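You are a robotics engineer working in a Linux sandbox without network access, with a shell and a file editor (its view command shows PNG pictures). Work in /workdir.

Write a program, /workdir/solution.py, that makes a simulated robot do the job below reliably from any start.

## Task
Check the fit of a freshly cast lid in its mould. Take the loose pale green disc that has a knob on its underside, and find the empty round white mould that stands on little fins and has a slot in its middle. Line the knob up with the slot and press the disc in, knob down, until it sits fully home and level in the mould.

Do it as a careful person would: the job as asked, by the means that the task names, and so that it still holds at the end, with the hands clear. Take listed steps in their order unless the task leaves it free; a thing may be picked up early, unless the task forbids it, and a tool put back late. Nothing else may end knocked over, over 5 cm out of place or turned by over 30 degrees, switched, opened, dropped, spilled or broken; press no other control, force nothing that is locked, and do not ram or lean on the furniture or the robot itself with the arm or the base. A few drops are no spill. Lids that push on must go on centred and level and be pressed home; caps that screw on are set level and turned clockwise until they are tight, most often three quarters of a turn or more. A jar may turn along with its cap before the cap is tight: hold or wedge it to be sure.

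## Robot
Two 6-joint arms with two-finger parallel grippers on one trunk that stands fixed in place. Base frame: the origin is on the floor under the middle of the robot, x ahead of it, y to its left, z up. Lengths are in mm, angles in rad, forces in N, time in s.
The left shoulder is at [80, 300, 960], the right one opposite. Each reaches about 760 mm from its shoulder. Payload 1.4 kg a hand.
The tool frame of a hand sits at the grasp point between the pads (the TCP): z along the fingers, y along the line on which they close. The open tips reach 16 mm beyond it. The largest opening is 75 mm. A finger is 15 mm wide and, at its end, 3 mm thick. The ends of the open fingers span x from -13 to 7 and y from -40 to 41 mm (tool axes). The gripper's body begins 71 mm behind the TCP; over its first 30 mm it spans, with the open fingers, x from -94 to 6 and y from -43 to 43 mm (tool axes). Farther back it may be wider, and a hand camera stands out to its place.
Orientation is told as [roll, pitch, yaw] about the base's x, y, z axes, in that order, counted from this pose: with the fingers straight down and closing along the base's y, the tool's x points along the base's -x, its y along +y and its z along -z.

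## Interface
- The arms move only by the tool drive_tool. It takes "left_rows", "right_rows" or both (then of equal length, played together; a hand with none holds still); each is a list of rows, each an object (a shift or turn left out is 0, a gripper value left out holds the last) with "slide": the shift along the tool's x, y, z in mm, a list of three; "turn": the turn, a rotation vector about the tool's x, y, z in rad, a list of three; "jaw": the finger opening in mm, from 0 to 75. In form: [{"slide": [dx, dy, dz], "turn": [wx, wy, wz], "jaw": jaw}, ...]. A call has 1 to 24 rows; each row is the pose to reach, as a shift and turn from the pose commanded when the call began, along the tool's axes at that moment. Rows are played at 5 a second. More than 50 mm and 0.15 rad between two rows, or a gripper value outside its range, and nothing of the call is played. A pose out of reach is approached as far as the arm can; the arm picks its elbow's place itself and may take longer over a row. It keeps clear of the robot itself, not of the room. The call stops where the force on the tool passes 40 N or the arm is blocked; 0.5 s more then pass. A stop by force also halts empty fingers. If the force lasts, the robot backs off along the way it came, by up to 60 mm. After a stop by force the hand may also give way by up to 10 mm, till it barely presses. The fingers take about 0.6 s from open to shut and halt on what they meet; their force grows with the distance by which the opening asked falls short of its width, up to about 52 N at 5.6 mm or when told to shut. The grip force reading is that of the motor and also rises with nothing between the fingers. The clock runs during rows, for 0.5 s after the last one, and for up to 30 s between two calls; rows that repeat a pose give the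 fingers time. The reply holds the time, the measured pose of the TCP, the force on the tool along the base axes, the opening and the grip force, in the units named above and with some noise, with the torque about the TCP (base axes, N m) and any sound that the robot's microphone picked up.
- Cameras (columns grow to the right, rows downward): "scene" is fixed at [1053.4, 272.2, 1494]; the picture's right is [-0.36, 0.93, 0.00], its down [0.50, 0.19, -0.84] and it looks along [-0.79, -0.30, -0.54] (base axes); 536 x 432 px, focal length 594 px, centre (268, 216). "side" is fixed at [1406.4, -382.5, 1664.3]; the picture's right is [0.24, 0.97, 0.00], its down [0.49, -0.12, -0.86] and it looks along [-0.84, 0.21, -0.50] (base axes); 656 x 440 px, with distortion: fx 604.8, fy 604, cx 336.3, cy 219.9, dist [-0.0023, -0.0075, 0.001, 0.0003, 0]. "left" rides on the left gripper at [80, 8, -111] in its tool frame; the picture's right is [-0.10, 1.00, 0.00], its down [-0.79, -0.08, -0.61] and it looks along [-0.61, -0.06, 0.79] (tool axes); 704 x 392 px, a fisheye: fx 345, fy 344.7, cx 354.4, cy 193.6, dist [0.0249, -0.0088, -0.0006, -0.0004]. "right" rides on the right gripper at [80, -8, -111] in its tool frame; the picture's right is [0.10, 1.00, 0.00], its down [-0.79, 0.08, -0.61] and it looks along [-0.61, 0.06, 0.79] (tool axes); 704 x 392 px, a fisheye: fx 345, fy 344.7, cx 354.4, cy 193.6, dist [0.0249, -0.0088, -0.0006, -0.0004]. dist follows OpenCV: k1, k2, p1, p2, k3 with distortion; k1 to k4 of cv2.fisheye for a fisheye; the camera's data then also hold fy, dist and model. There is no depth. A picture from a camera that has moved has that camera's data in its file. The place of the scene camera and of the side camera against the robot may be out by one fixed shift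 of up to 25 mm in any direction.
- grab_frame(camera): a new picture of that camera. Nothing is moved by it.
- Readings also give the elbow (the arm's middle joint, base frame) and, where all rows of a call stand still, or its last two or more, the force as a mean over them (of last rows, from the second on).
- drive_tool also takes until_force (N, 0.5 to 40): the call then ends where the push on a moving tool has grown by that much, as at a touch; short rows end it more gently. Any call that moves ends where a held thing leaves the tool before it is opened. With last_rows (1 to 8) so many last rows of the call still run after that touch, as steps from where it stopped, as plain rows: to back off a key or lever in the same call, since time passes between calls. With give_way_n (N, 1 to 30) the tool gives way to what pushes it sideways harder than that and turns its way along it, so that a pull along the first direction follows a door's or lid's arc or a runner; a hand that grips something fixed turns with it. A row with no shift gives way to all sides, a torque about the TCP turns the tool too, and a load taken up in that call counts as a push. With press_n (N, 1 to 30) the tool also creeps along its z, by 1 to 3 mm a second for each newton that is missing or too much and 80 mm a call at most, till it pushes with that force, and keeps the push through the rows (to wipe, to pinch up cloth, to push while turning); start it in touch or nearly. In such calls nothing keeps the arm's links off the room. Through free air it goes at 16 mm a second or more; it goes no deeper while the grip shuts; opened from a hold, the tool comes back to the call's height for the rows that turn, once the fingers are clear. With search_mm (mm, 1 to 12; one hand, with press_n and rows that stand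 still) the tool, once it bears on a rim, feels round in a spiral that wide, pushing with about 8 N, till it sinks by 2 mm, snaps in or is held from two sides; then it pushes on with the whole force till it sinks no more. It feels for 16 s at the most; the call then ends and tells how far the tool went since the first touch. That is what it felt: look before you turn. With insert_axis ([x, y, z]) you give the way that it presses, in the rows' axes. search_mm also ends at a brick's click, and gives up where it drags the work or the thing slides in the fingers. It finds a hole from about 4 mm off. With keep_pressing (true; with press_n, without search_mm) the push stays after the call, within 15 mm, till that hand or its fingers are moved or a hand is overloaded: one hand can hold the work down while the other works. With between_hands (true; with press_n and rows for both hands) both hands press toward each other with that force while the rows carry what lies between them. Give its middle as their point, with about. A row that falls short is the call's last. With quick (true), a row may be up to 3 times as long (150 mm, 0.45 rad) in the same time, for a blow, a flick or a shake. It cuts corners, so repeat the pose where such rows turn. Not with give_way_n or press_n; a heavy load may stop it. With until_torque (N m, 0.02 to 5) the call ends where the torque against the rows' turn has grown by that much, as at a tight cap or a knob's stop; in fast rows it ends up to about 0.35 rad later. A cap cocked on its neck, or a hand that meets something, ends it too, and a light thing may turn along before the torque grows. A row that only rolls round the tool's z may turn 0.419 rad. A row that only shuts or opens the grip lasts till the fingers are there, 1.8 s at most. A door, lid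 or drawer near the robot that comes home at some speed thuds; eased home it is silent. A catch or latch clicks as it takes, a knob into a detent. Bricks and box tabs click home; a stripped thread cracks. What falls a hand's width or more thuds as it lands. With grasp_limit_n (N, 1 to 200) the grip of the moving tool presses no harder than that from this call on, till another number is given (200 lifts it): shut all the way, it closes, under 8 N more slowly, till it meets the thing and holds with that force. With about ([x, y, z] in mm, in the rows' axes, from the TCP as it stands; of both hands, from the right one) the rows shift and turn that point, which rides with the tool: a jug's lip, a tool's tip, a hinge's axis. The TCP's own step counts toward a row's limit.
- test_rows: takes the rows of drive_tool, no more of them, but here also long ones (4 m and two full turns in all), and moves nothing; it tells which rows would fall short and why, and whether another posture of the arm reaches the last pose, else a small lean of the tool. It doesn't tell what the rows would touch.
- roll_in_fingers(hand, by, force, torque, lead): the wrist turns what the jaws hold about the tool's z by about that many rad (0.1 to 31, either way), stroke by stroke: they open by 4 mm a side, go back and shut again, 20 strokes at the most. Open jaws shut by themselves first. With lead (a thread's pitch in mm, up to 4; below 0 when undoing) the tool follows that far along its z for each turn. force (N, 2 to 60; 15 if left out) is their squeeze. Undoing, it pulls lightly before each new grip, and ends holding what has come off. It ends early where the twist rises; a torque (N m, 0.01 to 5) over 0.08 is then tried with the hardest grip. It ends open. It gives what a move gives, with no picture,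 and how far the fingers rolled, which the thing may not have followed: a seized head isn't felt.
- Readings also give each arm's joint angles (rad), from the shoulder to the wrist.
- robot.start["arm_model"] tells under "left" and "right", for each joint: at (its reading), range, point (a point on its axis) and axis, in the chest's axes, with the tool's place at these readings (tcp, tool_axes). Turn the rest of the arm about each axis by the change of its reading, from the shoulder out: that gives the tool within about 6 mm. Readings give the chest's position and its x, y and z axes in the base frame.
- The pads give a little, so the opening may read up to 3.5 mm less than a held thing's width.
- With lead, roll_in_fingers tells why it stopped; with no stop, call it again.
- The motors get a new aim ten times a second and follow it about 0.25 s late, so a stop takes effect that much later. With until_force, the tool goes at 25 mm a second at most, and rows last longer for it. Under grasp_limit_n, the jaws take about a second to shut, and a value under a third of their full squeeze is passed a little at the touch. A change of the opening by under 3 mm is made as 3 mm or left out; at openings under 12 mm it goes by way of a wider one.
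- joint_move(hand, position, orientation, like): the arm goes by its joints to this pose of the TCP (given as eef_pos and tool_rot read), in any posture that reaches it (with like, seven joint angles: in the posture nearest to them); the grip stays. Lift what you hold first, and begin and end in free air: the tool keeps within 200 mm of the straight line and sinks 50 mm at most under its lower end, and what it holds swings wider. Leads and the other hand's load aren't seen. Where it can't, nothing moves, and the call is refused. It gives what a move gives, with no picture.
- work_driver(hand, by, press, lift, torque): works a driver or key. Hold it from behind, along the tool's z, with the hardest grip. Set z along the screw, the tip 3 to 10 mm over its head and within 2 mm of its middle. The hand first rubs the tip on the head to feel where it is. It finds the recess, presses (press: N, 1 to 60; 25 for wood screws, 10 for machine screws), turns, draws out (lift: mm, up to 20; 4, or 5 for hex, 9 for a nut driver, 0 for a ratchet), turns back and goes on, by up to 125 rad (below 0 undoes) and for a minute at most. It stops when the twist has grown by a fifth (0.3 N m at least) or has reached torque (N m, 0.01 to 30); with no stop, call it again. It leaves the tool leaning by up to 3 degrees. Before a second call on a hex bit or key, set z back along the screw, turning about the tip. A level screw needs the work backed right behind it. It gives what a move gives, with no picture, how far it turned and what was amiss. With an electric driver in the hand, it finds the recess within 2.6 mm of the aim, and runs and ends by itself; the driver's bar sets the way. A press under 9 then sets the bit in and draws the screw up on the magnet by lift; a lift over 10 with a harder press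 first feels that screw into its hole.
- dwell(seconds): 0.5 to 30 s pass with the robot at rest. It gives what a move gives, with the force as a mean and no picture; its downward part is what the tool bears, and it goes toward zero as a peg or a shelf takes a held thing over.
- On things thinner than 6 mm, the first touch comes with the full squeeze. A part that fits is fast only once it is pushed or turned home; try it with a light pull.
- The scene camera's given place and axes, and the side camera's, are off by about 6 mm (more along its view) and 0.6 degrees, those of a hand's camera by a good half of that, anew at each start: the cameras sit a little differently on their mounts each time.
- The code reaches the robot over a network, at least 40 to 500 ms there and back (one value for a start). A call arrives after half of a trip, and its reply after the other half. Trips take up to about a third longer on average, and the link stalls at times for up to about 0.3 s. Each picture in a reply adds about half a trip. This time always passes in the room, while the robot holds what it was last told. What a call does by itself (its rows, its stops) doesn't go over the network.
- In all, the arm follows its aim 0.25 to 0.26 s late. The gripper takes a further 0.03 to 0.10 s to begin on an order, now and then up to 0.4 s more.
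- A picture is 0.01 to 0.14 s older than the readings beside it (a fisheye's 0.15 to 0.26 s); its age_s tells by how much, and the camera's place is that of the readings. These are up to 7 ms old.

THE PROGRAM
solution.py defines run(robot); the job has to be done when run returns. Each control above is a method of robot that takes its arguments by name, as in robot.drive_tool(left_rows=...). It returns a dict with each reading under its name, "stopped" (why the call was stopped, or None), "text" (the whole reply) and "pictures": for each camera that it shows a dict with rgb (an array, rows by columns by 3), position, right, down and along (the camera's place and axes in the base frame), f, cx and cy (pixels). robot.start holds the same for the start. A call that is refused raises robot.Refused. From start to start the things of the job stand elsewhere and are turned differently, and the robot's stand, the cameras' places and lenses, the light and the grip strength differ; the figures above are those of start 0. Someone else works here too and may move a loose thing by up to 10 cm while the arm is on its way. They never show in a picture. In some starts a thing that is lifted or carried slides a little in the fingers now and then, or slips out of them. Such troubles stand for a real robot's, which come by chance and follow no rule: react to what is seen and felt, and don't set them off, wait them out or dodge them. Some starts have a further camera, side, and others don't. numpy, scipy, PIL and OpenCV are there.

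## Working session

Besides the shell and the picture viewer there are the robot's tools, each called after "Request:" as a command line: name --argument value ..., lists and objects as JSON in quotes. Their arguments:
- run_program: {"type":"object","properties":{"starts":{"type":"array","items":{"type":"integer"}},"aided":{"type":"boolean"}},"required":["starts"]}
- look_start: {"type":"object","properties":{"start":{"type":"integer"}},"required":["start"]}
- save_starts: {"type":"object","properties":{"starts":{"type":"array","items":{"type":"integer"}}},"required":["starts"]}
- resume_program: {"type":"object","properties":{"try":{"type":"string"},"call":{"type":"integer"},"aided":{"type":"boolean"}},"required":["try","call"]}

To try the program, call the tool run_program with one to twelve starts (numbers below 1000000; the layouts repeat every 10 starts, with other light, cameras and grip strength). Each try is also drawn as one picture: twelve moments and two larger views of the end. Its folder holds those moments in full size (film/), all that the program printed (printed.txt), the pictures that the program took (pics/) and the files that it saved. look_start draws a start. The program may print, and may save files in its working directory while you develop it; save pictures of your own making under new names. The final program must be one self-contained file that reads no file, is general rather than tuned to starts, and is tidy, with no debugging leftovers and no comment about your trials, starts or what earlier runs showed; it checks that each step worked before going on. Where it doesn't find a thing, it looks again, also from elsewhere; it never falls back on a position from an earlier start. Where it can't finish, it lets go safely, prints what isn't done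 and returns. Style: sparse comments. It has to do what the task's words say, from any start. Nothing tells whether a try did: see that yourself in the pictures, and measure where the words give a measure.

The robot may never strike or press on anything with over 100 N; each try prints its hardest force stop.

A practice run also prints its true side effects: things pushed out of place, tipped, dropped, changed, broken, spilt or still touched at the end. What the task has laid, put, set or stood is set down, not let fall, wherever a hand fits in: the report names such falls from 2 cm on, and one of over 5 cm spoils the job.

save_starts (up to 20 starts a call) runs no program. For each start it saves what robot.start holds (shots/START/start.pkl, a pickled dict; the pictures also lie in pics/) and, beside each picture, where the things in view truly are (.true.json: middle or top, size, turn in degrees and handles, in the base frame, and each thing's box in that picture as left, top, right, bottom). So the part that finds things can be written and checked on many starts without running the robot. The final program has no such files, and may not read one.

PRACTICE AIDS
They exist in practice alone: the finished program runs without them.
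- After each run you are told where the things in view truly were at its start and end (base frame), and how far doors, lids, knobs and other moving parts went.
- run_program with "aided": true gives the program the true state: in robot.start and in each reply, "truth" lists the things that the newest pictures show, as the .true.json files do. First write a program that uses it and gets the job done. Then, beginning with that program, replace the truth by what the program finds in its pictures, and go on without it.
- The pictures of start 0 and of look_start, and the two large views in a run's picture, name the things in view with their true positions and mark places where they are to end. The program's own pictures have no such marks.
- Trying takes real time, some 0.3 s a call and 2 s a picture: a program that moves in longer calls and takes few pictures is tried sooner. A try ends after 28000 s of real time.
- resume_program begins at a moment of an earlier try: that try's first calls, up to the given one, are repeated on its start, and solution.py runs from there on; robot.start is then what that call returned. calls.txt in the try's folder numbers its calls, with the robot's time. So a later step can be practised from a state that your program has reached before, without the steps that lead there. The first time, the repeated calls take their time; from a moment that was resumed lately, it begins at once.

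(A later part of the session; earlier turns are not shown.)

Request:
run_program --starts '[450,457,458]' --aided true

```text
start 450: the program ran to its end; ended at 239 s after 109 calls; force stops 0; side effects: none; picture: runs/039_start450/film.png
truly, at the start (base frame, mm): knobbed disc casting middle [475.0, -160.0, 913.0], turned 179.0 degrees; mould knob small top [546.0, 5.0, 930.0], turned 124.0 degrees; ink pad middle [649.0, 305.0, 907.0], turned -90.0 degrees; mould drawer middle [553.0, 190.0, 775.0], slid to 0.0 (shut 0.0, open 360.0); thank-you card middle [655.0, 175.0, 900.0], turned -96.0 degrees; small finned lid mould middle [546.0, 5.0, 917.0], turned 124.0 degrees; gift box lid middle [675.0, 460.0, 910.0], turned -87.0 degrees; finishing drawer middle [553.0, -390.0, 775.0], slid to 0.0 (shut 0.0, open 360.0); ink pad lid middle [722.0, 305.0, 903.0], turned to 180.0 degrees (shut 0.0, open 180.0)
truly, at the end (base frame, mm): knobbed disc casting middle [546.0, 5.0, 922.0], turned 127.0 degrees; mould knob small top [546.0, 5.0, 930.0], turned 124.0 degrees; mould drawer middle [553.0, 190.0, 775.0], slid to 0.0 (shut 0.0, open 360.0); ink pad middle [649.0, 305.0, 907.0], turned -90.0 degrees; finishing drawer middle [553.0, -390.0, 775.0], slid to 0.0 (shut 0.0, open 360.0); small finned lid mould middle [546.0, 5.0, 917.0], turned 124.0 degrees; thank-you card middle [655.0, 175.0, 900.0], turned -96.0 degrees
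truly, parts that move: mould drawer slides from 0 (shut) to 360 (open) mm: 0 at the start, 0 to 0 on the way, 0 at the end; finishing drawer slides from 0 (shut) to 360 (open) mm: 0 at the start, 0 to 0 on the way, 0 at the end; ink pad lid turns from 0 (shut) to 180 (open) degrees: 180 at the start, 180 to 180 on the way, 180 at the end; small candle wick turns from -85 (shut) to 68 (open) degrees: 0 at the start, 0 to 0 on the way, 0 at the end; large candle wick turns from -85 (shut) to 68 (open) degrees: 0 at the start, 0 to 0 on the way, 0 at the end; first pin of the small stand slides from -10 (shut) to 15 (open) mm: 0 at the start, 0 to 0 on the way, 0 at the end
Setback: staged drop
The disc sits home and level in the mould.

start 457: the program ran to its end; ended at 471 s after 203 calls; force stops 0; side effects: none; picture: runs/039_start457/film.png
truly, at the start (base frame, mm): knobbed disc casting middle [604.0, -153.0, 913.0], turned -155.0 degrees; mould knob small top [604.0, 35.0, 930.0], turned 145.0 degrees; finishing drawer middle [603.0, -340.0, 775.0], slid to 0.0 (shut 0.0, open 360.0); mould drawer middle [603.0, 240.0, 775.0], slid to 0.0 (shut 0.0, open 360.0); ink pad middle [699.0, 355.0, 907.0], turned -90.0 degrees; small finned lid mould middle [604.0, 35.0, 917.0], turned 145.0 degrees; thank-you card middle [705.0, 225.0, 900.0], turned -96.0 degrees
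truly, at the end (base frame, mm): knobbed disc casting middle [605.0, 35.0, 922.0], turned -34.0 degrees; mould knob small top [604.0, 35.0, 930.0], turned 145.0 degrees; finishing drawer middle [603.0, -340.0, 775.0], slid to 0.0 (shut 0.0, open 360.0); mould drawer middle [603.0, 240.0, 775.0], slid to 0.0 (shut 0.0, open 360.0); small finned lid mould middle [604.0, 35.0, 917.0], turned 145.0 degrees; ink pad middle [699.0, 355.0, 907.0], turned -90.0 degrees
truly, parts that move: finishing drawer slides from 0 (shut) to 360 (open) mm: 0 at the start, 0 to 0 on the way, 0 at the end; mould drawer slides from 0 (shut) to 360 (open) mm: 0 at the start, 0 to 0 on the way, 0 at the end; ink pad lid turns from 0 (shut) to 180 (open) degrees: 180 at the start, 180 to 180 on the way, 180 at the end; vibrator switch turns from 0 (shut) to 50 (open) degrees: -0 at the start, -0 to -0 on the way, -0 at the end; small candle wick turns from -85 (shut) to 68 (open) degrees: 0 at the start, 0 to 0 on the way, 0 at the end; fourth pin of the small stand slides from -10 (shut) to 15 (open) mm: 0 at the start, 0 to 0 on the way, 0 at the end; vibrating plate slides from -2 (shut) to 5 (open) mm: 0 at the start, 0 to 0 on the way, 0 at the end; vibration dial turns from 0 (shut) to 120 (open) degrees: 0 at the start, 0 to 0 on the way, 0 at the end
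Setback: staged drop
The disc sits home and level in the mould.

start 458: the program ran to its end; ended at 220 s after 98 calls; force stops 0; side effects: none; picture: runs/039_start458/film.png
truly, at the start (base frame, mm): knobbed disc casting middle [481.0, -140.0, 913.0], turned 106.0 degrees; mould knob small top [444.0, 51.0, 930.0], turned 73.0 degrees; small finned lid mould middle [444.0, 51.0, 917.0], turned 73.0 degrees; mould drawer middle [553.0, 240.0, 775.0], slid to 0.0 (shut 0.0, open 360.0); ink pad middle [649.0, 355.0, 907.0], turned -90.0 degrees; thank-you card middle [655.0, 225.0, 900.0], turned -96.0 degrees; ink pad lid middle [722.0, 355.0, 903.0], turned to 180.0 degrees (shut 0.0, open 180.0); finishing drawer middle [553.0, -340.0, 775.0], slid to 0.0 (shut 0.0, open 360.0); gift box lid middle [675.0, 510.0, 910.0], turned -87.0 degrees; vibrator switch middle [625.0, -620.0, 929.0], turned to -0.0 degrees (shut 0.0, open 50.0)
truly, at the end (base frame, mm): knobbed disc casting middle [446.0, -92.0, 913.0], turned -71.0 degrees; mould knob small top [444.0, 51.0, 930.0], turned 74.0 degrees; small finned lid mould middle [444.0, 51.0, 917.0], turned 74.0 degrees; mould drawer middle [553.0, 240.0, 775.0], slid to 0.0 (shut 0.0, open 360.0); ink pad middle [649.0, 355.0, 907.0], turned -90.0 degrees; finishing drawer middle [553.0, -340.0, 775.0], slid to 0.0 (shut 0.0, open 360.0); thank-you card middle [655.0, 225.0, 900.0], turned -96.0 degrees
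truly, parts that move: mould drawer slides from 0 (shut) to 360 (open) mm: 0 at the start, 0 to 0 on the way, 0 at the end; ink pad lid turns from 0 (shut) to 180 (open) degrees: 180 at the start, 180 to 180 on the way, 180 at the end; finishing drawer slides from 0 (shut) to 360 (open) mm: 0 at the start, 0 to 0 on the way, 0 at the end; vibrator switch turns from 0 (shut) to 50 (open) degrees: -0 at the start, -0 to -0 on the way, -0 at the end; large candle wick turns from -85 (shut) to 68 (open) degrees: 0 at the start, 0 to 0 on the way, 0 at the end; small candle wick turns from -85 (shut) to 68 (open) degrees: 0 at the start, 0 to 0 on the way, 0 at the end
Setback: staged drop
Setback: a pose is out of the left arm's reach
Setback: a pose is out of the left arm's reach
Setback: a pose is out of the left arm's reach
Setback: a pose is out of the left arm's reach
Setback: a pose is out of the left arm's reach
Setback: a pose is out of the left arm's reach
Setback: a pose is out of the left arm's reach
Setback: a pose is out of the left arm's reach
Not done: the disc isn't home in the mould.
```

```bash
cd /workdir && python3 ev.py 039; grep -hE "^[0-9]+ (X dropped|low option|edge|on edge|turned)" runs/039*/notes.txt | cut -c1-190
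```

```text
039_start450 110 rel 8 slid 14 side 16:MOVED55/t34 51:stoo(913,0) 80:SB[staged drop] 99:rele(922,0) 105:pres
039_start457 204 rel 18 slid 25 side 44:SB[staged drop] 88:MOVED59/t180 111:turn 138:stoo(913,0) 193:rele(922,0) 199:pres
039_start458 99 rel 0 slid 6 side 41:SB[staged drop] 80:SB[e is out of the left arm's reach] 81:SB[e is out of the left arm's reach] 82:SB[e is out of the left arm's reach] 83:SB[e is out of the left arm's reach] 84:SB[e is out of the left arm's reach] 85:SB[e is out of the left arm's reach] 86:SB[e is out of the left arm's reach] 87:SB[e is out of the left arm's reach] 97:stoo(913,0)
80 X dropped 42 TRUTH [523.0, -32.0, 949.0] 33.0 0 | [546.0, 5.0, 930.0] 34.0
44 X dropped 42 TRUTH [487.0, 47.0, 913.0] 109.0 180 | [604.0, 35.0, 930.0] 55.0
98 low option [14.73 13.26]
106 edge [498.13 147.61 940.86] 15.00 [-0.69  0.71  1.41  0.99  0.93 -1.53] TRUTH [479.0, 106.0, 923.0] 110.0 179 | [604.0, 35.0, 930.0] 55.0
109 on edge 67.30 TRUTH [502.0, 154.0, 935.0] 62.0 78 | [604.0, 35.0, 930.0] 55.0
111 turned TRUTH [490.0, 121.0, 913.0] 104.0 34 | [604.0, 35.0, 930.0] 55.0
41 X dropped 36 TRUTH [447.0, 26.0, 942.0] 161.0 34 | [444.0, 51.0, 930.0] 163.0
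```

```bash
cd /workdir && ls && cat src/e_job.py
```

```text
base.py
crops.py
e1.py
e2.py
e3.py
e3fits.pkl
ed.py
ev.py
feas.py
final.py
final_a.py
kin.py
last.py
lib0.py
mfits.pkl
mk.sh
mkx.sh
ov.py
pics
reach.py
reach2.py
replay.py
replay2.py
runs
seat_rows.pkl
shape.py
sheet.py
shots
sm.py
sol_018.py
sol_019.py
sol_020.py
sol_021.py
sol_v1.py
solution.py
sp.py
sp2.py
src
src_b
src_c
src_old
start0
strip.py
t1.py
t10.py
t11.py
t12.py
t13.py
t2.py
t20.py
t21.py
t22.py
t23.py
t24.py
t25.py
t26.py
t27.py
t3.py
t4.py
t5.py
t6.py
t7.py
t8.py
t9.py
t_blown.py
t_edge.py
t_held0.py
t_held1.py
t_held2.py
t_hv.py
t_reach.py
t_sc.py
t_search.py
t_seat.py
t_seat2.py
t_show.py
t_var.py
ts.sh
v
vis.py
SQUEEZE, PINCH, HOVER, CAMERA_R, EASY_REACH = 62.0, 32.0, 27.0, 18.0, 625.0
TURNS, TILTS = np.radians(np.arange(0, 360, 5)), np.radians(np.arange(-6, 59, 4))
# Tool poses in the disc's frame that grip it across its rim, by turn and tilt.
GRASPS = np.array([[pose(-Z * DISC_T / 2, leaning(a, t)) @ pose(-GRIP) for t in TILTS] for a in TURNS])
# The same for a disc that lies knob up, with the fingertips down on the bench.
LOW_GRASPS = np.array([pose(-Z * (DISC_T + 1), leaning(a, deg(50))) @ pose(-FINGERTIP) for a in TURNS])


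def hand_points(jaw):
    """Balls that stand for the hand, as rows of middle and radius."""
    edges = np.vstack([FINGER[1:], segment(FINGER[3], FINGER[4], 4)[0], segment(FINGER[4], FINGER[5], 3)[0]])
    half = np.vstack([edges + Y * jaw / 2, [[8, 43, -71], [-94, 43, -71], [11, 72, -60], [8, 0, -71]]])
    camera = [[80, 0, -111, CAMERA_R], [50, 0, -115, 12]]
    return np.vstack([np.pad(np.vstack([half, half * [1, -1, 1]]), ((0, 0), (0, 1))), camera])


class Job(Scene):
    def __init__(self, robot):
        super().__init__(robot)
        self.arm, self.mould_sure, self.pressed = self.arms[0], False, False
        self.last_seen, self.mould_place, self.home = None, None, None
        self.spots, self.front, self.failed_grasps = [], math.inf, []

    # Moving about

    def clearance(self, T, jaw=OPEN, loads=False):
        """The least gap between the hand and the bench or mould; with loads, the disc counts too."""
        balls, things = hand_points(jaw), [(self.mould(), MOULD_R, 0)]
        if loads and self.held is not None:
            underside = apply(self.held, np.vstack([RING[::10] * DISC_R - Z * DISC_T, KNOB_TIP]))
            balls = np.vstack([balls, np.pad(underside, ((0, 0), (0, 1)))])
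        elif loads and self.last_seen is not None:
            things.append((self.plate(), DISC_R, DISC_R * math.sin(slope(self.plate()))))
        P = apply_all(T, balls[:, :3])
        gap = P[..., 2] - self.bench()
        for M, radius, top in things:
            gap = np.minimum(gap, np.maximum(norm(P[..., :2] - M[:2, 3], axis=-1) - radius, P[..., 2] - M[2, 3] - top))
        return (gap - balls[:, 3]).min(-1)

    def travel(self, arm, goal, jaw=None):
        """Go to the goal in joint space, raising the shoulder where the way isn't clear. A load is carried low."""
        end, up = arm.joints(goal), -0.004 * SHOULDER
        path = np.linspace(arm.q, end, 2 + int(abs(end - arm.q).max() / 0.04))

        def lift(q):
            for k in range(0 if self.held is None else -20, 80):
                if self.clearance(arm.pose_at(q + k * up), arm.jaw, True) > (16 if self.held is None or k < 0 else 9):
                    break
            return k

        lifts = [lift(q) for q in path]
        lifts = [max(lifts[max(i - 2, 0):i + 3]) for i in range(len(path))]
        arm.follow([q + k * up for q, k in zip(path, lifts)] + [end], 30, jaw)

    def park(self, arm):
        if not arm.parked:
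            goal = pose(arm.base + [210, 0, 75], leaning(0, deg(15)))
            self.travel(arm, goal) if arm.tool()[0, 3] > goal[0, 3] + 120 else arm.go(goal, 25)
            arm.parked = True

    def use(self, arm):
        if arm is not self.arm:
            self.park(self.arm)
        self.arm = arm
        return arm

    def nearest(self, p):
        return min(self.arms, key=lambda arm: arm.distance(p))

    def survey(self, arm, p, far, elevation, aside=0.0):
        """Take a picture of p from about that distance, elevation and side."""
        poses, costs = [], []
        for more in range(0, 400, 25):
            for higher in range(-18, 40, 6):
                for share in (1, 0.5, 0):
                    a, e = arm.azimuth(p) + aside * share, deg(max(12, elevation + higher))
                    eye = p + (far + more) * (Z * math.sin(e) - heading(a) * math.cos(e))
                    poses.append(pose(eye, leaning(a, deg(69) - e)) @ pose(-arm.mount[:3, 3]))
                    costs.append(more / 40 + abs(higher) / 5 + abs(aside) * (1 - share) * 4)
        poses = np.array(poses)
        fine = (arm.room(poses) > 8) & (self.clearance(poses, OPEN, True) > 14)
        if not fine.any():
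            raise Setback("no place to look from")
        self.travel(arm, poses[np.where(fine, costs, np.inf).argmin()], OPEN if self.held is None else None)
        return arm.view()

    def all_views(self, widely):
        """Pictures of the bench with their cameras' poses: the fixed ones, or a sweep of both hands."""
        if not widely:
            for arm in self.arms:
                self.park(arm)
            yield from ((view, view.given) for view in self.fixed_views())
            return
        for arm in self.arms:
            for azimuth in (0.4, -0.1, -0.6):
                p = arm.base * [1, 1, 0] + 560 * heading(azimuth * np.sign(arm.base[1])) + Z * self.bench()
                yield self.survey(self.use(arm), p, 380, 38), arm.camera()

    # Finding things

    def check_mould(self, arm):
        for far, elevation, aside in ((260, 36, 0), (210, 28, 0.4), (260, 36, -0.4)):
            view = self.survey(arm, self.mould()[:3, 3], far, elevation, aside)
            if not self.see_mould(arm, view):
                found = self.search_mould(view, arm.camera())
                if not found:
                    continue
                self.guess_mould(max(found, key=lambda f: f[0])[1], 15)
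                if not self.see_mould(arm, view):
                    continue
            return True
        return False

    def find_mould(self):
        if self.mould_place is not None and self.check_mould(self.arm):
            return
        for widely in (False, True):
            found = [f for view, camera in self.all_views(widely) for f in self.search_mould(view, camera)]
            for _, M in sorted(found, key=lambda f: -f[0])[:3]:
                self.guess_mould(M, 20)
                if self.check_mould(self.use(self.nearest(M[:3, 3]))):
                    return
        raise Setback("the mould isn't to be seen")

    def check_disc_at_mould(self, arm, near):
        views = []
        for far, elevation, aside in ((220, 44, 0), (200, 20, 0.5), (200, 20, -0.5), (190, 28, 0)):
            view = self.survey(arm, near, far, elevation, aside)
            self.see_mould(arm, view)
            views.append((view, arm.camera()))
        D = self.best_in_all(views, near)
        if D is not None:
            self.guess_disc(D, 3)
            self.see_disc(arm, view)
            for aside in (0.5, -0.5):
                view = self.survey(arm, D[:3, 3], 190, 15, aside)
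                self.see_mould(arm, view)
                self.see_disc(arm, view)
        return D is not None

    def check_disc(self, arm):
        """Look at the disc from several sides, till its place and the knob's direction are known."""
        hits = misses = 0
        for far, elevation, aside in ((280, 36, 0), (200, 17, 0.5), (200, 17, -0.5),
                                      (200, 22, 0), (230, 15, 0.9), (230, 15, -0.9)):
            near = self.plate()[:3, 3]
            view = self.survey(arm, near, far, elevation, aside)
            self.see_mould(arm, view)
            if not (hits and self.see_disc(arm, view)):
                if hits:
                    view = self.survey(arm, near, 320, 40)
                found, hits = self.search_disc(view, arm.camera(), near, 170), 0
                if found:
                    self.guess_disc(max(found, key=lambda f: f[0])[1], 12)
                if self.to_mould(self.plate()[:3, 3]) < 70:
                    return self.check_disc_at_mould(arm, self.plate()[:3, 3])
                if not (found and self.see_disc(arm, view)):
                    misses += 1
                    if misses > 1:
                        return False
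                    continue
            hits += 1
            if hits > 2 and (self.knob_known() or not self.upright):
                break
        return hits > 1

    def find_disc(self):
        if self.last_seen is None or not self.check_disc(self.use(self.nearest(self.last_seen))):
            near = self.mould()[:3, 3] if self.last_seen is None else self.last_seen
            if not any(self.try_sightings(widely, near) for widely in (False, True)):
                raise Setback("the disc isn't to be seen")
        self.last_seen = self.plate()[:3, 3]

    def try_sightings(self, widely, near):
        found = [f for view, camera in self.all_views(widely) for f in self.search_disc(view, camera, near, 700)]
        for _, D in sorted(found, key=lambda f: -f[0])[:3]:
            self.guess_disc(D, 20)
            if self.check_disc(self.use(self.nearest(D[:3, 3]))):
                return True
        return False

    def find_spots(self):
        """Bare places on the bench where the disc can be stood: level with the nearer of the two things, or nearer."""
        disc, views = self.plate()[:3, 3], [(view, view.given) for view in self.fixed_views()]
        self.front = min(self.front, disc[0], self.mould()[0, 3])
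        view = self.survey(self.arm, np.array([self.front, 0, self.bench()]), 340, 45)
        self.see_mould(self.arm, view)
        view.solids = {}
        views.append((view, self.arm.camera()))

        def bare(p):
            P = p + np.vstack([RING[::6] * r for r in (15, 35, 55)])
            P = P[norm((P - disc)[:, :2], axis=1) > 80]
            shades = [view.sample(view.light, apply(inv(camera), P)) for view, camera in views]
            return not len(P) or any(len(s) > 0.8 * len(P) and s.min() > 0.7 and np.ptp(s) < 0.2 for s in shades)

        self.spots = [disc]
        for y in range(-320, 321, 40):
            for x in np.arange(self.front, min(self.front - 1, 490), -45):
                if not bare(np.array([x, y, self.bench()])):
                    break
                self.spots.append(np.array([x, y, self.bench()]))
        note('spots', ' '.join('%d,%d' % (p[0], p[1]) for p in self.spots))

    # Choosing grasps. A margin below zero rules a pose out.

    def margin(self, arm, T):
        return np.minimum(arm.room(T) - 3, 4 * (self.clearance(T) - 1))

    def sight(self, arm, T):
        """By how much the line from the hand's camera to its grip passes the mould."""
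        P, M = apply_all(T, np.linspace(arm.mount[:3, 3], GRIP, 10)), self.mould()
        return np.maximum(norm(P[..., :2] - M[:2, 3], axis=-1) - MOULD_R, P[..., 2] - M[2, 3]).min(-1)

    def pick_margin(self, arm, T):
        margins = [self.margin(arm, backed(T, back)) for back in (0, 25, 55)]
        return np.minimum(np.min(margins + [arm.room(raised(T, 10)) - 3, 2 * self.sight(arm, T)], 0), 15)

    def failures(self, T):
        """How often a grasp much like T has failed."""
        return sum((norm((T - F)[..., :3, 3], axis=-1) < 15) & (norm((T - F)[..., :3, :3], axis=(-2, -1)) < 0.5)
                   for F in self.failed_grasps)

    def insert_margin(self, arm, G, flip):
        T = self.mould() @ turn(Z * flip) @ G
        tilt = np.degrees(np.arccos(-G[..., 2, 2])) * np.sign(-G[..., 2, 0])
        q, room = arm.solve(raised(T, 34))
        margin = np.minimum(np.minimum(room, arm.room(raised(T, 9))) - 5, 4 * (self.clearance(raised(T, 17)) - 3))
        margin = np.minimum(np.minimum(margin, 2 * (tilt - 31)), 20)
        return np.where(margin > 0, margin * (1 - 0.015 * abs(tilt - 43) - 0.15 * abs(q[..., 4])), margin)

    def insert_margins(self, arm, G):
        return np.maximum(self.insert_margin(arm, G, 0), self.insert_margin(arm, G, math.pi))

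    def places(self, height):
        places = [p for p in self.spots if self.to_mould(p) > 115 and not self.in_the_way(p)]
        if not places:
            raise Setback("no place to stand the disc")
        return np.array([pose([p[0], p[1], self.bench() + height]) for p in places])

    def stands(self):
        """Places to stand the disc on, and for each turn and place how well a new grasp leads into the mould."""
        S = self.places(UPRIGHT[1])
        margins = {arm: self.pick_margin(arm, S[:, None, None] @ GRASPS) for arm in self.arms}
        worth = []
        for arm in self.arms:
            onward = self.insert_margins(arm, GRASPS) - 2 * (arm is not self.arm)
            worth.append([np.where(m > 0, onward + 0.5 * m, m - 500).max((1, 2))
                          for m in (np.roll(margins[arm], -k, 1) for k in range(len(TURNS)))])
        return S, margins, np.max(worth, 0)

    def choose_low_grasp(self, arms):
        T = self.disc() @ LOW_GRASPS
        values = np.array([self.pick_margin(arm, raised(T, 6)) * (self.failures(T) < 2)
                           * (1 - 0.3 * abs(arm.solve(T)[0][:, 4]) - 0.1 * (arm is not self.arm)) for arm in arms])
        k, i = np.unravel_index(values.argmax(), values.shape)
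        note('low option', values.max(1))
        return (arms[k], LOW_GRASPS[i]) if values[k, i] > 0 else (None, None)

    def choose_grasp(self, arms):
        """The arm and grasp that lead into the mould best, at once or by way of standing the disc up anew."""
        if self.knob_up:
            return self.choose_low_grasp(arms)
        _, margins, worth = self.stands()
        options = []
        for arm in arms:
            here = self.pick_margin(arm, self.disc() @ GRASPS)
            direct = self.insert_margins(arm, GRASPS) if self.knob_known() else -1
            stand = np.max([np.where(m > 0, np.minimum(worth[k], 20)[:, None, None] + 0.3 * m, -1e4).max(0)
                            for k in range(len(TURNS)) for m in [np.roll(margins[arm], -k, 1)]], 0)
            upright = 0.1 * np.degrees(abs(TILTS - deg(42)))
            value = np.where(direct > 3, 30 + direct, stand - upright) + 0.8 * here - 3 * (arm is not self.arm)
            value = np.where((here > 0) & (self.failures(self.disc() @ GRASPS) < 2), value, -1e5)
            i = np.unravel_index(value.argmax(), value.shape)
            note('option', arm.side, value[i], 'here', here[i], 'direct', np.broadcast_to(direct, value.shape)[i], 'stand', stand[i], np.degrees([TURNS[i[0]], TILTS[i[1]]]))
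            options.append((value[i], arm, GRASPS[i]))
        value, arm, G = max(options, key=lambda option: option[0])
        return (arm, G) if value > -5e3 else (None, None)

    # The steps

    def too_far(self):
        return self.nearest(self.mould()[:3, 3]).distance(self.mould()[:3, 3]) > EASY_REACH + 25
< truncated lines 365-400 >
...f.mould(), 8)
        self.see_mould(arm, arm.view())
        note('pinch', arm.jaw, diff(self.mould() @ G, arm.tool()), truths())
        if arm.jaw > 10:
            before, M = arm.tool(), self.mould()
            twisted = np.clip((diff(M, self.home)[5] + math.pi / 2) % math.pi - math.pi / 2, -0.7, 0.7)
            goal = pose(heading(azimuth) * (EASY_REACH - arm.distance(M[:3, 3])) + Z / 2) @ M @ turn(Z * twisted)
            arm.go(goal @ inv(M) @ before, 5, free=False)
            self.guess_mould(arm.tool() @ inv(before) @ M, 8)
            note('drawn', truths())
        arm.fingers(PINCH)
        arm.lift(25)

    def astray(self):
        return self.home is not None and self.to_mould(self.home[:3, 3]) > 24

    def return_mould(self, arm):
        """Push the mould back to where it stood, with a finger to either side of its middle."""
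        way = (self.home - self.mould())[:3, 3] * [1, 1, 0]
        azimuth, gap = math.atan2(way[1], way[0]), 50
        p = self.home[:3, 3] - unit(way) * (math.sqrt(MOULD_R ** 2 - gap ** 2 / 4) + 4) - 7 * Z
        heel = FINGER[1] * [1, 0, 1]
        poses = np.array([pose(p, leaning(azimuth, deg(tilt))) @ pose(-heel) for tilt in range(42, 58, 2)])
        T = poses[np.argmax(np.minimum(arm.room(poses), 6))]
        self.travel(arm, pose(-way - 22 * unit(way)) @ T, gap)
        self.see_mould(arm, arm.view())
        arm.go(pose((self.mould() - self.home)[:3, 3] - 6 * unit(way)) @ T, 5)
        arm.go(T, 5, free=False)
        self.guess_mould(pose(way - 4 * unit(way)) @ self.mould(), 8)
        arm.go(pose(-25 * unit(way)) @ arm.tool(), 8)
        note('returned', truths())

    def touch_pose(self, arm, p, above, least=24):
        """The steepest pose that has the fingertips at p and leaves room to come down on it."""
        poses = np.array([pose(p, leaning(arm.azimuth(p), deg(t))) @ pose(-FINGERTIP) for t in range(least, 64, 2)])
        return poses[np.argmax(np.minimum(arm.room(raised(poses, above)), 12))]

    def right_disc(self):
        """Rock a disc that lies tipped on the mould up onto its knob, by its high side."""
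        D = self.plate()
        arm, low = self.use(self.nearest(D[:3, 3])), heading(low_side(D))
        tilts = np.linspace(slope(D), deg(2), 6)
        arc = [apply(D, KNOB_TIP) + rot(np.cross(Z, low) * tilt) @ (-22 * low - KNOB_TIP) for tilt in tilts]
        T = pose(-arc[-1]) @ self.touch_pose(arm, arc[-1], 36)
        self.travel(arm, pose(arc[0] + 22 * Z) @ T, 0)
        self.see_mould(arm, arm.view())
        shift = self.plate()[:3, 3] - D[:3, 3]
        arm.follow([arm.joints(pose(p + shift) @ T) for p in [arc[0] + 5 * Z] + arc], 2.5, free=False)
        arm.lift(35, 4)
        note('righted', truths())

    def rake_disc(self):
        """Pull a disc that can't be gripped where it lies nearer, by its near edge."""
        D = self.plate()
        arm = self.use(self.nearest(D[:3, 3]))
        toward = -heading(arm.azimuth(D[:3, 3]))
        top = D[:3, 3] + 24 * unit(toward - D[:3, 2] * (toward @ D[:3, 2]))
        p = np.append(top[:2], self.bench() + 9 + MOULD_H * (self.to_mould(top) < MOULD_R))
        high = top[2] - p[2] + 14
        T = self.touch_pose(arm, p, high)
        self.travel(arm, raised(T, high), 0)
        arm.go(T, 4, free=False)
        pull = np.linspace(0, 50, 12)
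        arm.push([pose(toward * s) @ T for s in pull], [toward - 2 * Z] * len(pull))
        arm.lift(55)
        note('raked', truths())

    def pick(self, arm, G):
        self.failed_grasps.append(self.disc() @ G)
        self.travel(arm, backed(self.disc() @ G, 55), OPEN)
        G = inv(self.plate()) @ self.disc() @ G
        for back in (20, 0, 0, 0, None):
            # Close pictures, all from one side, tell the knob's direction less well than those taken before.
            if not self.see_disc(arm, arm.view(), vote=back == 20 or not self.knob_known()):
                arm.go(backed(arm.tool(), 45))
                raise Setback("the disc has moved")
            goal = self.plate() @ G
            miss = abs(diff(goal, arm.tool())[:3])
            note('approach', back, diff(goal, arm.tool()) * [1, 1, 1, 57, 57, 57], truths())
            if back is None or (miss < [2.0, 1.6, 2.5]).all():
                break
            if miss[2] < 2.5:
                arm.trim(arm.tool()[:3, 3], goal[:3, 3] - arm.tool()[:3, 3])
            else:
                arm.go(backed(goal, back), 8 if miss[2] > 8 else 4)
        held = inv(arm.tool()) @ self.disc()
        arm.fingers(SQUEEZE)
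        if not 65 < arm.jaw < 71:
            self.let_go(arm)
            raise Setback("the fingers didn't close on the disc's rim")
        self.held, self.pressed = held, False
        arm.lift(10 if self.upright else 14)
        if not self.knob_up:
            self.watch(arm)
        self.failed_grasps.pop()

    def watch(self, arm, needed=True):
        """Fix the held disc and the mould in one picture; tell whether the mould was seen."""
        view = arm.view()
        self.last_seen = (arm.tool() @ self.held)[:3, 3]
        if arm.jaw < SQUEEZE + 1.5:
            raise Setback("the disc has slipped out")
        if not self.see_held(arm, view) and needed:
            self.votes[:] = 0
            raise Setback("the disc has shifted in the fingers")
        return self.see_mould(arm, view)

    def let_go(self, arm):
        arm.fingers(OPEN)
        if self.held is not None:
            D = arm.tool() @ self.held
            self.guess_disc(D, 4)
            self.last_seen, self.held = D[:3, 3], None
        arm.go(raised(backed(arm.tool(), 45), 4), free=False)

    def stand(self, arm):
        """Stand the disc on its knob, turned so that a better grasp can be had."""
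        S, _, worth = self.stands()
        D = S @ np.array([turn(Z * a) for a in TURNS])[:, None]
        margin = self.pick_margin(arm, D @ inv(self.held))
        way = norm(S[:, :2, 3] - self.last_seen[:2], axis=1)
        value = np.where(margin > 0, worth + 0.5 * margin - way / 100, margin - 1e4)
        D = D[np.unravel_index(value.argmax(), value.shape)]
        note('stand', value.max(), D[:3, 3], math.degrees(math.atan2(D[1, 0], D[0, 0])))
        self.travel(arm, raised(D, 12) @ inv(self.held))
        for height in (4, -0.5):
            self.watch(arm, False)
            arm.go(raised(D, height) @ inv(self.held), 3, free=height > 0)
        self.watch(arm, False)
        self.let_go(arm)
        note('stood', truths())

    def turn_over(self, arm):
        """Set a disc that is held knob up on its edge, leaning so that it settles on its knob."""
        poses = np.array([pose(R=leaning(a, deg(-52))) @ pose(-FINGERTIP) for a in TURNS])
        poses = (self.places(DISC_R + 1)[:, None] @ poses).reshape(-1, 4, 4)
        way = norm(poses[:, :2, 3] - self.last_seen[:2], axis=1)
        T = poses[np.argmax(self.pick_margin(arm, poses) - way / 50)]
        note('edge', T[:3, 3], self.pick_margin(arm, T), arm.solve(T)[0], truths())
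        self.travel(arm, raised(T, 12))
        arm.go(T, 3, free=False)
        note('on edge', arm.jaw, truths())
        self.let_go(arm)
        note('turned', truths())

    def put_down(self, arm):
        self.turn_over(arm) if self.knob_up else self.stand(arm)

    def insert(self, arm):
        """Bring the knob over the slot by sight, lower it in and let the disc down into the recess."""
        flip = max((0, math.pi), key=lambda a: self.insert_margin(arm, inv(self.held), a))

        def slot():
            return self.mould() @ turn(Z * flip)

        def over(height):
            return raised(slot(), height) @ inv(self.held)

        def look():
            if not self.watch(arm):
                self.mould_sure = False
                raise Setback("the mould has moved")
            D = inv(slot()) @ arm.tool() @ self.held
            note('REL tip', apply(D, KNOB_TIP), np.degrees(diff(np.eye(4), D)[3:]), truths())
            return D

        def centre(D, point, across, bounds, heights, free):
            for _ in range(8):
                miss = np.array([0, across]) - apply(D, point)[:2]
                if (abs(miss) <= bounds).all() and D[2, 3] < heights[1]:
                    break
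                if heights[0] < D[2, 3] < heights[1]:
                    arm.trim(apply(slot() @ D, point), slot()[:2, :2] @ miss, free)
                else:
                    arm.lift(np.mean(heights) - D[2, 3], 3, free)
                D = look()
            return D

        back = heading(low_side(over(0))) * 45
        self.travel(arm, pose(-back) @ over(36))
        look()
        arm.go(over(35), 8)
        look()
        for across in (0, 0, 0.8, -0.8, 0):
            arm.go(over(HOVER + 1), 4)
            D = look()
            if norm(diff(np.eye(4), D)[3:]) > deg(2):
                arm.go(over(HOVER + 1), 4)
                D = look()
            D = centre(D, KNOB_TIP, across, [1.0, 0.35], (HOVER - 4, HOVER + 5), True)
            arm.lift(14 - D[2, 3], 3)
            D = look()
            if apply(D, KNOB_TIP)[2] < -RECESS_D - 2.4:
                break
            arm.lift(HOVER + 2 - D[2, 3], 4)
            look()
        else:
            self.votes[:] = 0
            raise Setback("the knob didn't find the slot")
        lowest = max(5, -apply(inv(self.held), hand_points(arm.jaw)[:-2, :3])[:, 2].min())
        D = centre(D, 0 * Z, 0, [0.6, 1.2], (lowest - 2, lowest + 4), False)
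        if D[2, 3] > 17:
            raise Setback("the knob is stuck in the slot")
        self.let_go(arm)
        note('released', truths())

    def inspect(self, arm):
        for elevation, aside in ((26, 0), (32, 0.4), (32, -0.4)):
            D = self.see_seated(arm, self.survey(arm, self.mould()[:3, 3], 195, elevation, aside))
            if D is not None:
                return D
        return None

    def touch(self, arm, offset, least=24):
        """Bring the shut fingers down to that offset from the middle of the mould's top."""
        self.travel(arm, raised(self.touch_pose(arm, self.mould()[:3, 3] + offset, 22, least), 20), 0)
        self.see_seated(arm, arm.view())
        T = self.touch_pose(arm, self.mould()[:3, 3] + offset, 22, least)
        arm.go(raised(T, 1), 4, free=False)
        return T

    def nudge(self, arm, way):
        """Slide the raised edge of a cocked disc off the rim. Pushing outwards, the fingers lean to get behind it."""
        outwards = way @ heading(arm.azimuth(self.mould()[:3, 3]))
        T = self.touch(arm, -43 * way, int(np.clip(24 + 50 * outwards, 24, 58)))
        note('touched', outwards, apply(arm.tool(), FINGERTIP) - apply(T, FINGERTIP), truths())
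        slide = np.clip(np.arange(-2, 20), 0, 16)
        arm.push([pose(s * way) @ T for s in slide], [s / 8 * way - Z for s in slide])
        note('nudged', apply(arm.tool(), FINGERTIP) - apply(T, FINGERTIP), truths())
        arm.lift(25)

    def press(self, arm, height):
        T = self.touch(arm, height * Z)
        arm.push([T] * 10, [-force * Z for force in (1, 2, 3, 4, 5, 6, 6, 6, 3, 0)])
        note('pressed', apply(arm.tool(), FINGERTIP) - apply(T, FINGERTIP), truths())
        arm.lift(25)
        self.pressed = True

    def seat(self):
        """Press the disc home. Tells whether it is home; False if it isn't down in the mould at all."""
        near = self.home is None and self.arm.distance(self.mould()[:3, 3]) < 680
        arm = self.arm if near else self.use(self.nearest(self.mould()[:3, 3]))
        slack = 1
        for _ in range(8):
            D = self.inspect(arm)
            note('INSPECT', truths())
            if D is None or D[2, 3] > 12:
                return False
            if not (self.pressed and D[2, 3] < 1.1 * slack and slope(D) < deg(1.8) * slack):
                if slope(D) > deg(2.5):
                    self.nudge(arm, heading(low_side(self.mould() @ D)))
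                self.press(arm, D[2, 3])
            elif self.astray():
                self.return_mould(arm)
                slack = 3
            else:
                return True
        raise Setback("the disc doesn't go fully home")

    def step(self):
        """Take the job one step further from wherever it stands; tell whether it is done."""
        if self.held is not None:
            if self.mould_sure and self.knob_known() and self.insert_margins(self.arm, inv(self.held)) > -2:
                self.insert(self.arm)
            else:
                self.put_down(self.arm)
            return False
        if self.last_seen is not None and self.to_mould(self.last_seen) < 45 and self.seat():
            return True
        if not self.mould_sure:
            self.find_mould()
            self.mould_sure, self.mould_place = True, self.mould()[:3, 3]
        self.find_disc()
        if self.to_mould(self.last_seen) < 8 and self.last_seen[2] < self.mould()[2, 3] + 8:
            return False
        if self.too_far() and not self.in_the_way(self.last_seen):
            self.draw_mould()
            return False
        if not self.spots:
            self.find_spots()
        arm, G = self.choose_grasp(self.arms)
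        if arm is not None and arm is not self.arm:
            if not self.check_disc(self.use(arm)):
                raise Setback("the disc has moved")
            arm, G = self.choose_grasp([arm])
        if arm is not None:
            self.pick(arm, G)
        elif self.to_mould(self.plate()[:3, 3]) < MOULD_R:
            self.right_disc()
        else:
            self.rake_disc()
        return False

    def recover(self):
        arm = self.arm
        self.guess_mould(self.mould(), 4)
        if self.held is not None and arm.jaw < SQUEEZE + 1.5:
            self.fell = True
            arm.lift(30)
            self.let_go(arm)
        elif self.held is not None:
            arm.lift(15)

    def finish(self):
        """Leave nothing in the hand, and the hands clear."""
        for attempt in range(4):
            try:
                if attempt:
                    self.recover()
                if self.held is not None:
                    self.put_down(self.arm)
                self.park(self.arm)
                return
            except (Setback, self.robot.Refused) as setback:
                print("Setback:", setback)


def run(robot):
    job, done, setbacks = Job(robot), False, 0
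    for _ in range(45):
        try:
            if setbacks:
                job.recover()
            done, setbacks = job.step(), 0
        except (Setback, robot.Refused) as setback:
            setbacks += 1
            print("Setback:", setback)
            note('SETBACK', str(setback), truths())
        if done or setbacks > 7:
            break
    job.finish()
    print("The disc sits home and level in the mould." if done else "Not done: the disc isn't home in the mould.")
    if job.astray():
        print("Not done: the mould isn't back where it stood.")
```

```bash
cd /workdir && ls runs | tail -20; cat runs/039_start458/notes.txt | tail -120
```

```text
034_start409
035_start419
035_start429
036_start419
036_start429
037_start419
037_start429
038_start440
038_start441
038_start442
038_start443
038_start444
038_start445
038_start446
038_start447
038_start448
038_start449
039_start450
039_start457
039_start458
33 moved right 2 [ 2. -6. -3.  2.  0. -0.] jaw 67.50
34 held 1 0.57 1.00 [ 0.69 -0.26  0.11 -0.13 -0.65  0.14]
34 held 2.20 0.57 1.00 [ 0.69 -0.26  0.11 -0.13 -0.64  0.34]
34 mould_model score 0.62 seen 0.45 px 2.49 odd 1.52 [ 0.81 -0.77 -1.41  0.15 -0.09  3.68]
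36 moved right 27 [ 1. -1. -3. -2. -1. -2.] jaw 67.50
37 held 1 0.63 1.00 [ 0.06  0.22 -0.41 -0.22  0.36  0.1 ]
37 mould_model score 0.75 seen 0.62 px 13.21 odd 1.48 [-1.71  0.72  2.12 -0.76  0.32 -0.33]
41 X dropped 36 TRUTH [447.0, 26.0, 942.0] 161.0 34 | [444.0, 51.0, 930.0] 163.0
41 SETBACK staged drop TRUTH [447.0, 26.0, 942.0] 161.0 34 | [444.0, 51.0, 930.0] 163.0
42 moved right 4 [ 0. -2. -1.  0. -1.  0.] jaw 62.00
44 moved right 8 [-1. -4. -3. -2. -2.  0.] jaw 75.00
45 moved right 6 [ 0.  7. -4.  1.  2. -0.] jaw 75.00
46 mould_model score 0.51 seen 0.46 px 14.81 odd 0.21 [-1.11 -0.26 -1.06  0.09  0.09 -0.27]
47 moved right 13 [-2.  4. -3.  3.  3.  2.] jaw 75.00
48 mould_model score 0.67 seen 0.37 px 10.55 odd 0.65 [ 0.45  0.36  1.33 -0.4   0.09 -0.05]
50 moved right 23 [ 2. -5.  7. -8. -4.  2.] jaw 75.00
51 mould_model score 0.55 seen 0.44 px 11.22 odd 2.67 [ 0.01  1.09  1.51  0.07 -0.32  1.03]
51 INSPECT TRUTH [447.0, 26.0, 942.0] 161.0 34 | [444.0, 51.0, 930.0] 163.0
53 moved right 24 [ 2.  3. -5. -2. -5. -4.] jaw 75.00
54 moved left 18 [ 0. -0. -3.  5. -1. -6.] jaw 75.00
55 mould_model score 0.52 seen 0.46 px 10.31 odd 0.24 [-0.47  0.56  0.47  0.25 -0.23 -0.17]
55 patch [463.48  24.5  924.01] score 0.05 tilt 0.65 z 923.16 False
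55 patch [463.48  24.5  924.01] score 0.61 tilt 32.57 z 932.38 True
55 patch [463.48  24.5  924.01] score 0.17 tilt 3.53 z 954.26 True
55 patch [463.48  24.5  924.01] score 0.62 tilt 33.11 z 952.46 True
55 patch [463.48  24.5  924.01] score 0.66 tilt 33.80 z 953.19 True
55 patch [463.48  24.5  924.01] score 0.66 tilt 34.17 z 952.81 True
55 patch [463.48  24.5  924.01] score 0.13 tilt 6.55 z 914.14 True
56 moved left 15 [-2.  2.  2.  2.  4.  1.] jaw 75.00
57 mould_model score 0.57 seen 0.35 px 8.70 odd 15.11 [-1.66  3.41 -5.79 -0.73  2.15 -3.55]
58 moved left 18 [-1. -4. -2. -3.  1. -1.] jaw 75.00
59 mould_model score 0.64 seen 0.58 px 11.15 odd 17.07 [5.06 1.91 4.02 0.9  0.68 2.89]
61 moved left 28 [ 5. -1. -5.  4. -4.  1.] jaw 75.00
62 mould_model score 0.52 seen 0.42 px 12.71 odd 2.92 [-0.45 -3.07  0.17 -0.43 -0.69 -1.54]
63 moved left 16 [ 0.  1.  1. -2.  4.  3.] jaw 75.00
64 mould_model score 0.57 seen 0.42 px 10.22 odd 1.20 [-0.75  1.9   0.11  0.72  0.17  0.54]
64 patch [450.66  35.38 925.62] score 0.01 tilt 1.10 z 925.35 False
64 patch [450.66  35.38 925.62] score 0.59 tilt 32.56 z 934.63 True
64 patch [450.66  35.38 925.62] score 0.19 tilt 1.88 z 948.97 True
64 patch [450.66  35.38 925.62] score 0.32 tilt 22.68 z 943.58 True
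64 patch [450.66  35.38 925.62] score 0.66 tilt 33.51 z 954.56 True
64 patch [450.66  35.38 925.62] score 0.66 tilt 33.86 z 954.62 True
64 patch [450.66  35.38 925.62] score 0.27 tilt 6.71 z 910.51 True
64 patch [473.8   42.25 925.62] score 0.19 tilt 4.11 z 938.78 True
64 patch [473.8   42.25 925.62] score 0.55 tilt 33.73 z 942.65 True
64 patch [473.8   42.25 925.62] score 0.07 tilt 0.81 z 959.08 True
64 patch [473.8   42.25 925.62] score 0.27 tilt 13.74 z 958.19 True
64 patch [473.8   42.25 925.62] score 0.62 tilt 33.81 z 953.06 True
64 patch [473.8   42.25 925.62] score 0.75 tilt 33.91 z 953.35 True
64 patch [473.8   42.25 925.62] score 0.08 tilt 1.16 z 909.66 True
64 patch [455.81   5.61 925.62] score 0.17 tilt 11.71 z 944.82 True
64 patch [455.81   5.61 925.62] score 0.24 tilt 34.16 z 920.48 True
64 patch [455.81   5.61 925.62] score 0.14 tilt 6.95 z 964.98 True
64 patch [455.81   5.61 925.62] score 0.24 tilt 20.49 z 943.07 True
64 patch [455.81   5.61 925.62] score 0.61 tilt 33.85 z 954.16 True
64 patch [455.81   5.61 925.62] score 0.62 tilt 34.14 z 954.17 True
64 patch [455.81   5.61 925.62] score 0.02 tilt 1.87 z 913.99 True
64 patch [458.1   29.05 925.62] score 0.18 tilt 2.53 z 926.97 True
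64 patch [458.1   29.05 925.62] score 0.42 tilt 34.34 z 949.45 True
64 patch [458.1   29.05 925.62] score 0.17 tilt 5.39 z 944.20 True
64 patch [458.1   29.05 925.62] score 0.19 tilt 17.44 z 945.99 True
64 patch [458.1   29.05 925.62] score 0.68 tilt 33.51 z 954.66 True
64 patch [458.1   29.05 925.62] score 0.67 tilt 33.70 z 954.72 True
64 patch [458.1   29.05 925.62] score 0.13 tilt 0.72 z 909.59 True
64 support (np.float64(2.4086283030599187), array([435.4 ,  48.51, 954.66]), 33.51163772561971) TRUTH [447.0, 26.0, 942.0] 161.0 34 | [444.0, 51.0, 930.0] 163.0
64 plate_model score 0.68 seen 0.91 px 10.57 odd 0.00 [-0.02  0.01  0.   -0.1   0.03  0.  ]
64 spin 177.48 0.00 False
65 moved left 17 [ 1.  0. -4.  7. -3. -2.] jaw 75.00
66 mould_model score 0.54 seen 0.60 px 9.96 odd 6.12 [ 3.39  1.86  2.3   0.05  0.04 -1.45]
66 plate_model score 0.69 seen 0.85 px 2.27 odd 4.82 [ 1.26 -0.31 -1.4  -0.27 -0.59 -0.12]
66 spin 163.15 9.00 False
68 moved left 31 [-1.  1.  1. -1.  2.  2.] jaw 75.00
69 mould_model score 0.57 seen 0.38 px 12.67 odd 1.08 [-0.75 -3.25 -0.03 -0.18 -0.11  1.39]
69 plate_model score 0.61 seen 0.89 px 2.08 odd 6.41 [ 0.49  1.35  1.01 -0.09  0.62  0.36]
69 spin 163.14 9.00 False
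69 option left 35.70 here 15.00 direct -1 stand 24.50 [255.  34.]
69 option right 30.14 here 15.00 direct -1 stand 22.74 [260.  58.]
72 moved left 54 [ -2.  -6.  12. -10.   1.   1.] jaw 75.00
73 plate_model score 0.68 seen 0.89 px 12.19 odd 1.95 [ 1.98 -1.52 -2.63 -0.25  0.29 -0.18]
73 spin 163.12 9.00 False
73 approach 20 [ -4.3    2.22 -58.58  -0.3   -0.33  -0.69] TRUTH [447.0, 26.0, 942.0] 161.0 34 | [444.0, 51.0, 930.0] 163.0
74 moved left 6 [-1. -2.  1. -1.  2. -0.] jaw 75.00
75 plate_model score 0.60 seen 0.91 px 7.22 odd 0.29 [-0.07  0.8  -0.53 -0.13  0.07  0.1 ]
75 spin 163.13 9.00 False
75 approach 0 [  0.19  -0.59 -19.86  -0.01   0.06  -0.03] TRUTH [447.0, 26.0, 942.0] 161.0 34 | [444.0, 51.0, 930.0] 163.0
76 moved left 4 [ 3. -0. -1. -3. -0. -2.] jaw 75.00
77 plate_model score 0.54 seen 0.89 px 6.10 odd 1.26 [-1.33 -0.05 -0.68  0.2   0.11 -0.02]
77 spin 163.15 12.49 True
77 approach 0 [ 0.49 -0.02  0.26 -0.07  0.04 -0.04] TRUTH [447.0, 26.0, 942.0] 161.0 34 | [444.0, 51.0, 930.0] 163.0
79 moved left 2 [ 2. -7. -3.  3. -2. -0.] jaw 67.90
80 held 1 0.57 1.00 [-0.14 -0.71 -0.31 -0.23  0.27 -0.03]
80 held 2.20 0.57 1.00 [-0.14 -0.71 -0.31 -0.23  0.27 -0.03]
80 mould_model score 0.57 seen 0.42 px 4.05 odd 0.58 [ 0.04 -0.76 -0.36  0.11 -0.16 -0.04]
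80 SETBACK a pose is out of the left arm's reach TRUTH [448.0, 26.0, 952.0] 160.0 34 | [444.0, 51.0, 930.0] 164.0
81 moved left 2 [ 0. -6. -4. -2. -2. -0.] jaw 67.90
81 SETBACK a pose is out of the left arm's reach TRUTH [447.0, 27.0, 963.0] 159.0 34 | [444.0, 51.0, 930.0] 164.0
82 moved left 2 [ 0. -9. -2. -3. -3.  0.] jaw 67.90
82 SETBACK a pose is out of the left arm's reach TRUTH [446.0, 28.0, 973.0] 159.0 35 | [444.0, 51.0, 930.0] 164.0
83 moved left 2 [-1. -5. -5.  2. -2. -0.] jaw 67.90
83 SETBACK a pose is out of the left arm's reach TRUTH [445.0, 29.0, 984.0] 158.0 35 | [444.0, 51.0, 930.0] 164.0
84 moved left 2 [ 1. -2.  0. -6. -2.  0.] jaw 67.90
84 SETBACK a pose is out of the left arm's reach TRUTH [443.0, 31.0, 999.0] 156.0 36 | [444.0, 51.0, 930.0] 164.0
85 moved left 2 [-1. -6. -0. -1. -2. -0.] jaw 67.90
85 SETBACK a pose is out of the left arm's reach TRUTH [441.0, 32.0, 1010.0] 155.0 36 | [444.0, 51.0, 930.0] 164.0
86 moved left 2 [ -1. -10.   3.  -1.   0.   0.] jaw 67.90
86 SETBACK a pose is out of the left arm's reach TRUTH [440.0, 32.0, 1022.0] 154.0 37 | [444.0, 51.0, 930.0] 164.0
87 moved left 2 [ 1. -2. -3. -3. -2. -0.] jaw 67.90
87 SETBACK a pose is out of the left arm's reach TRUTH [437.0, 34.0, 1035.0] 153.0 37 | [444.0, 51.0, 930.0] 164.0
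87 stand 28.59 [434.01 -80.   927.73] 20.00
90 moved left 59 [-1.  5. -1.  3. -3. -4.] jaw 67.90
91 held 1 0.62 1.00 [-0.1  -0.1  -0.06  0.07 -0.2   0.02]
92 moved left 3 [-0. -3.  4. -9.  1. -1.] jaw 67.90
93 held 1 0.59 1.00 [ 0.02  0.02  0.04 -0.02 -0.01 -0.15]
93 held 2.20 0.59 1.00 [ 0.02  0.02  0.04 -0.02 -0.01 -0.15]
94 moved left 2 [ 1. -0.  1.  5. -5.  1.] jaw 67.90
95 held 1 0.58 1.00 [-0.01 -0.    0.02  0.07  0.06  0.01]
95 held 2.20 0.58 1.00 [-0.01 -0.    0.02  0.07  0.06  0.01]
97 moved left 8 [-0. -7. -1. -1.  3.  0.] jaw 75.00
97 stood TRUTH [446.0, -92.0, 913.0] 19.0 0 | [444.0, 51.0, 930.0] 164.0
99 moved left 27 [ 3.  1.  1.  0. -1. -4.] jaw 75.00
```

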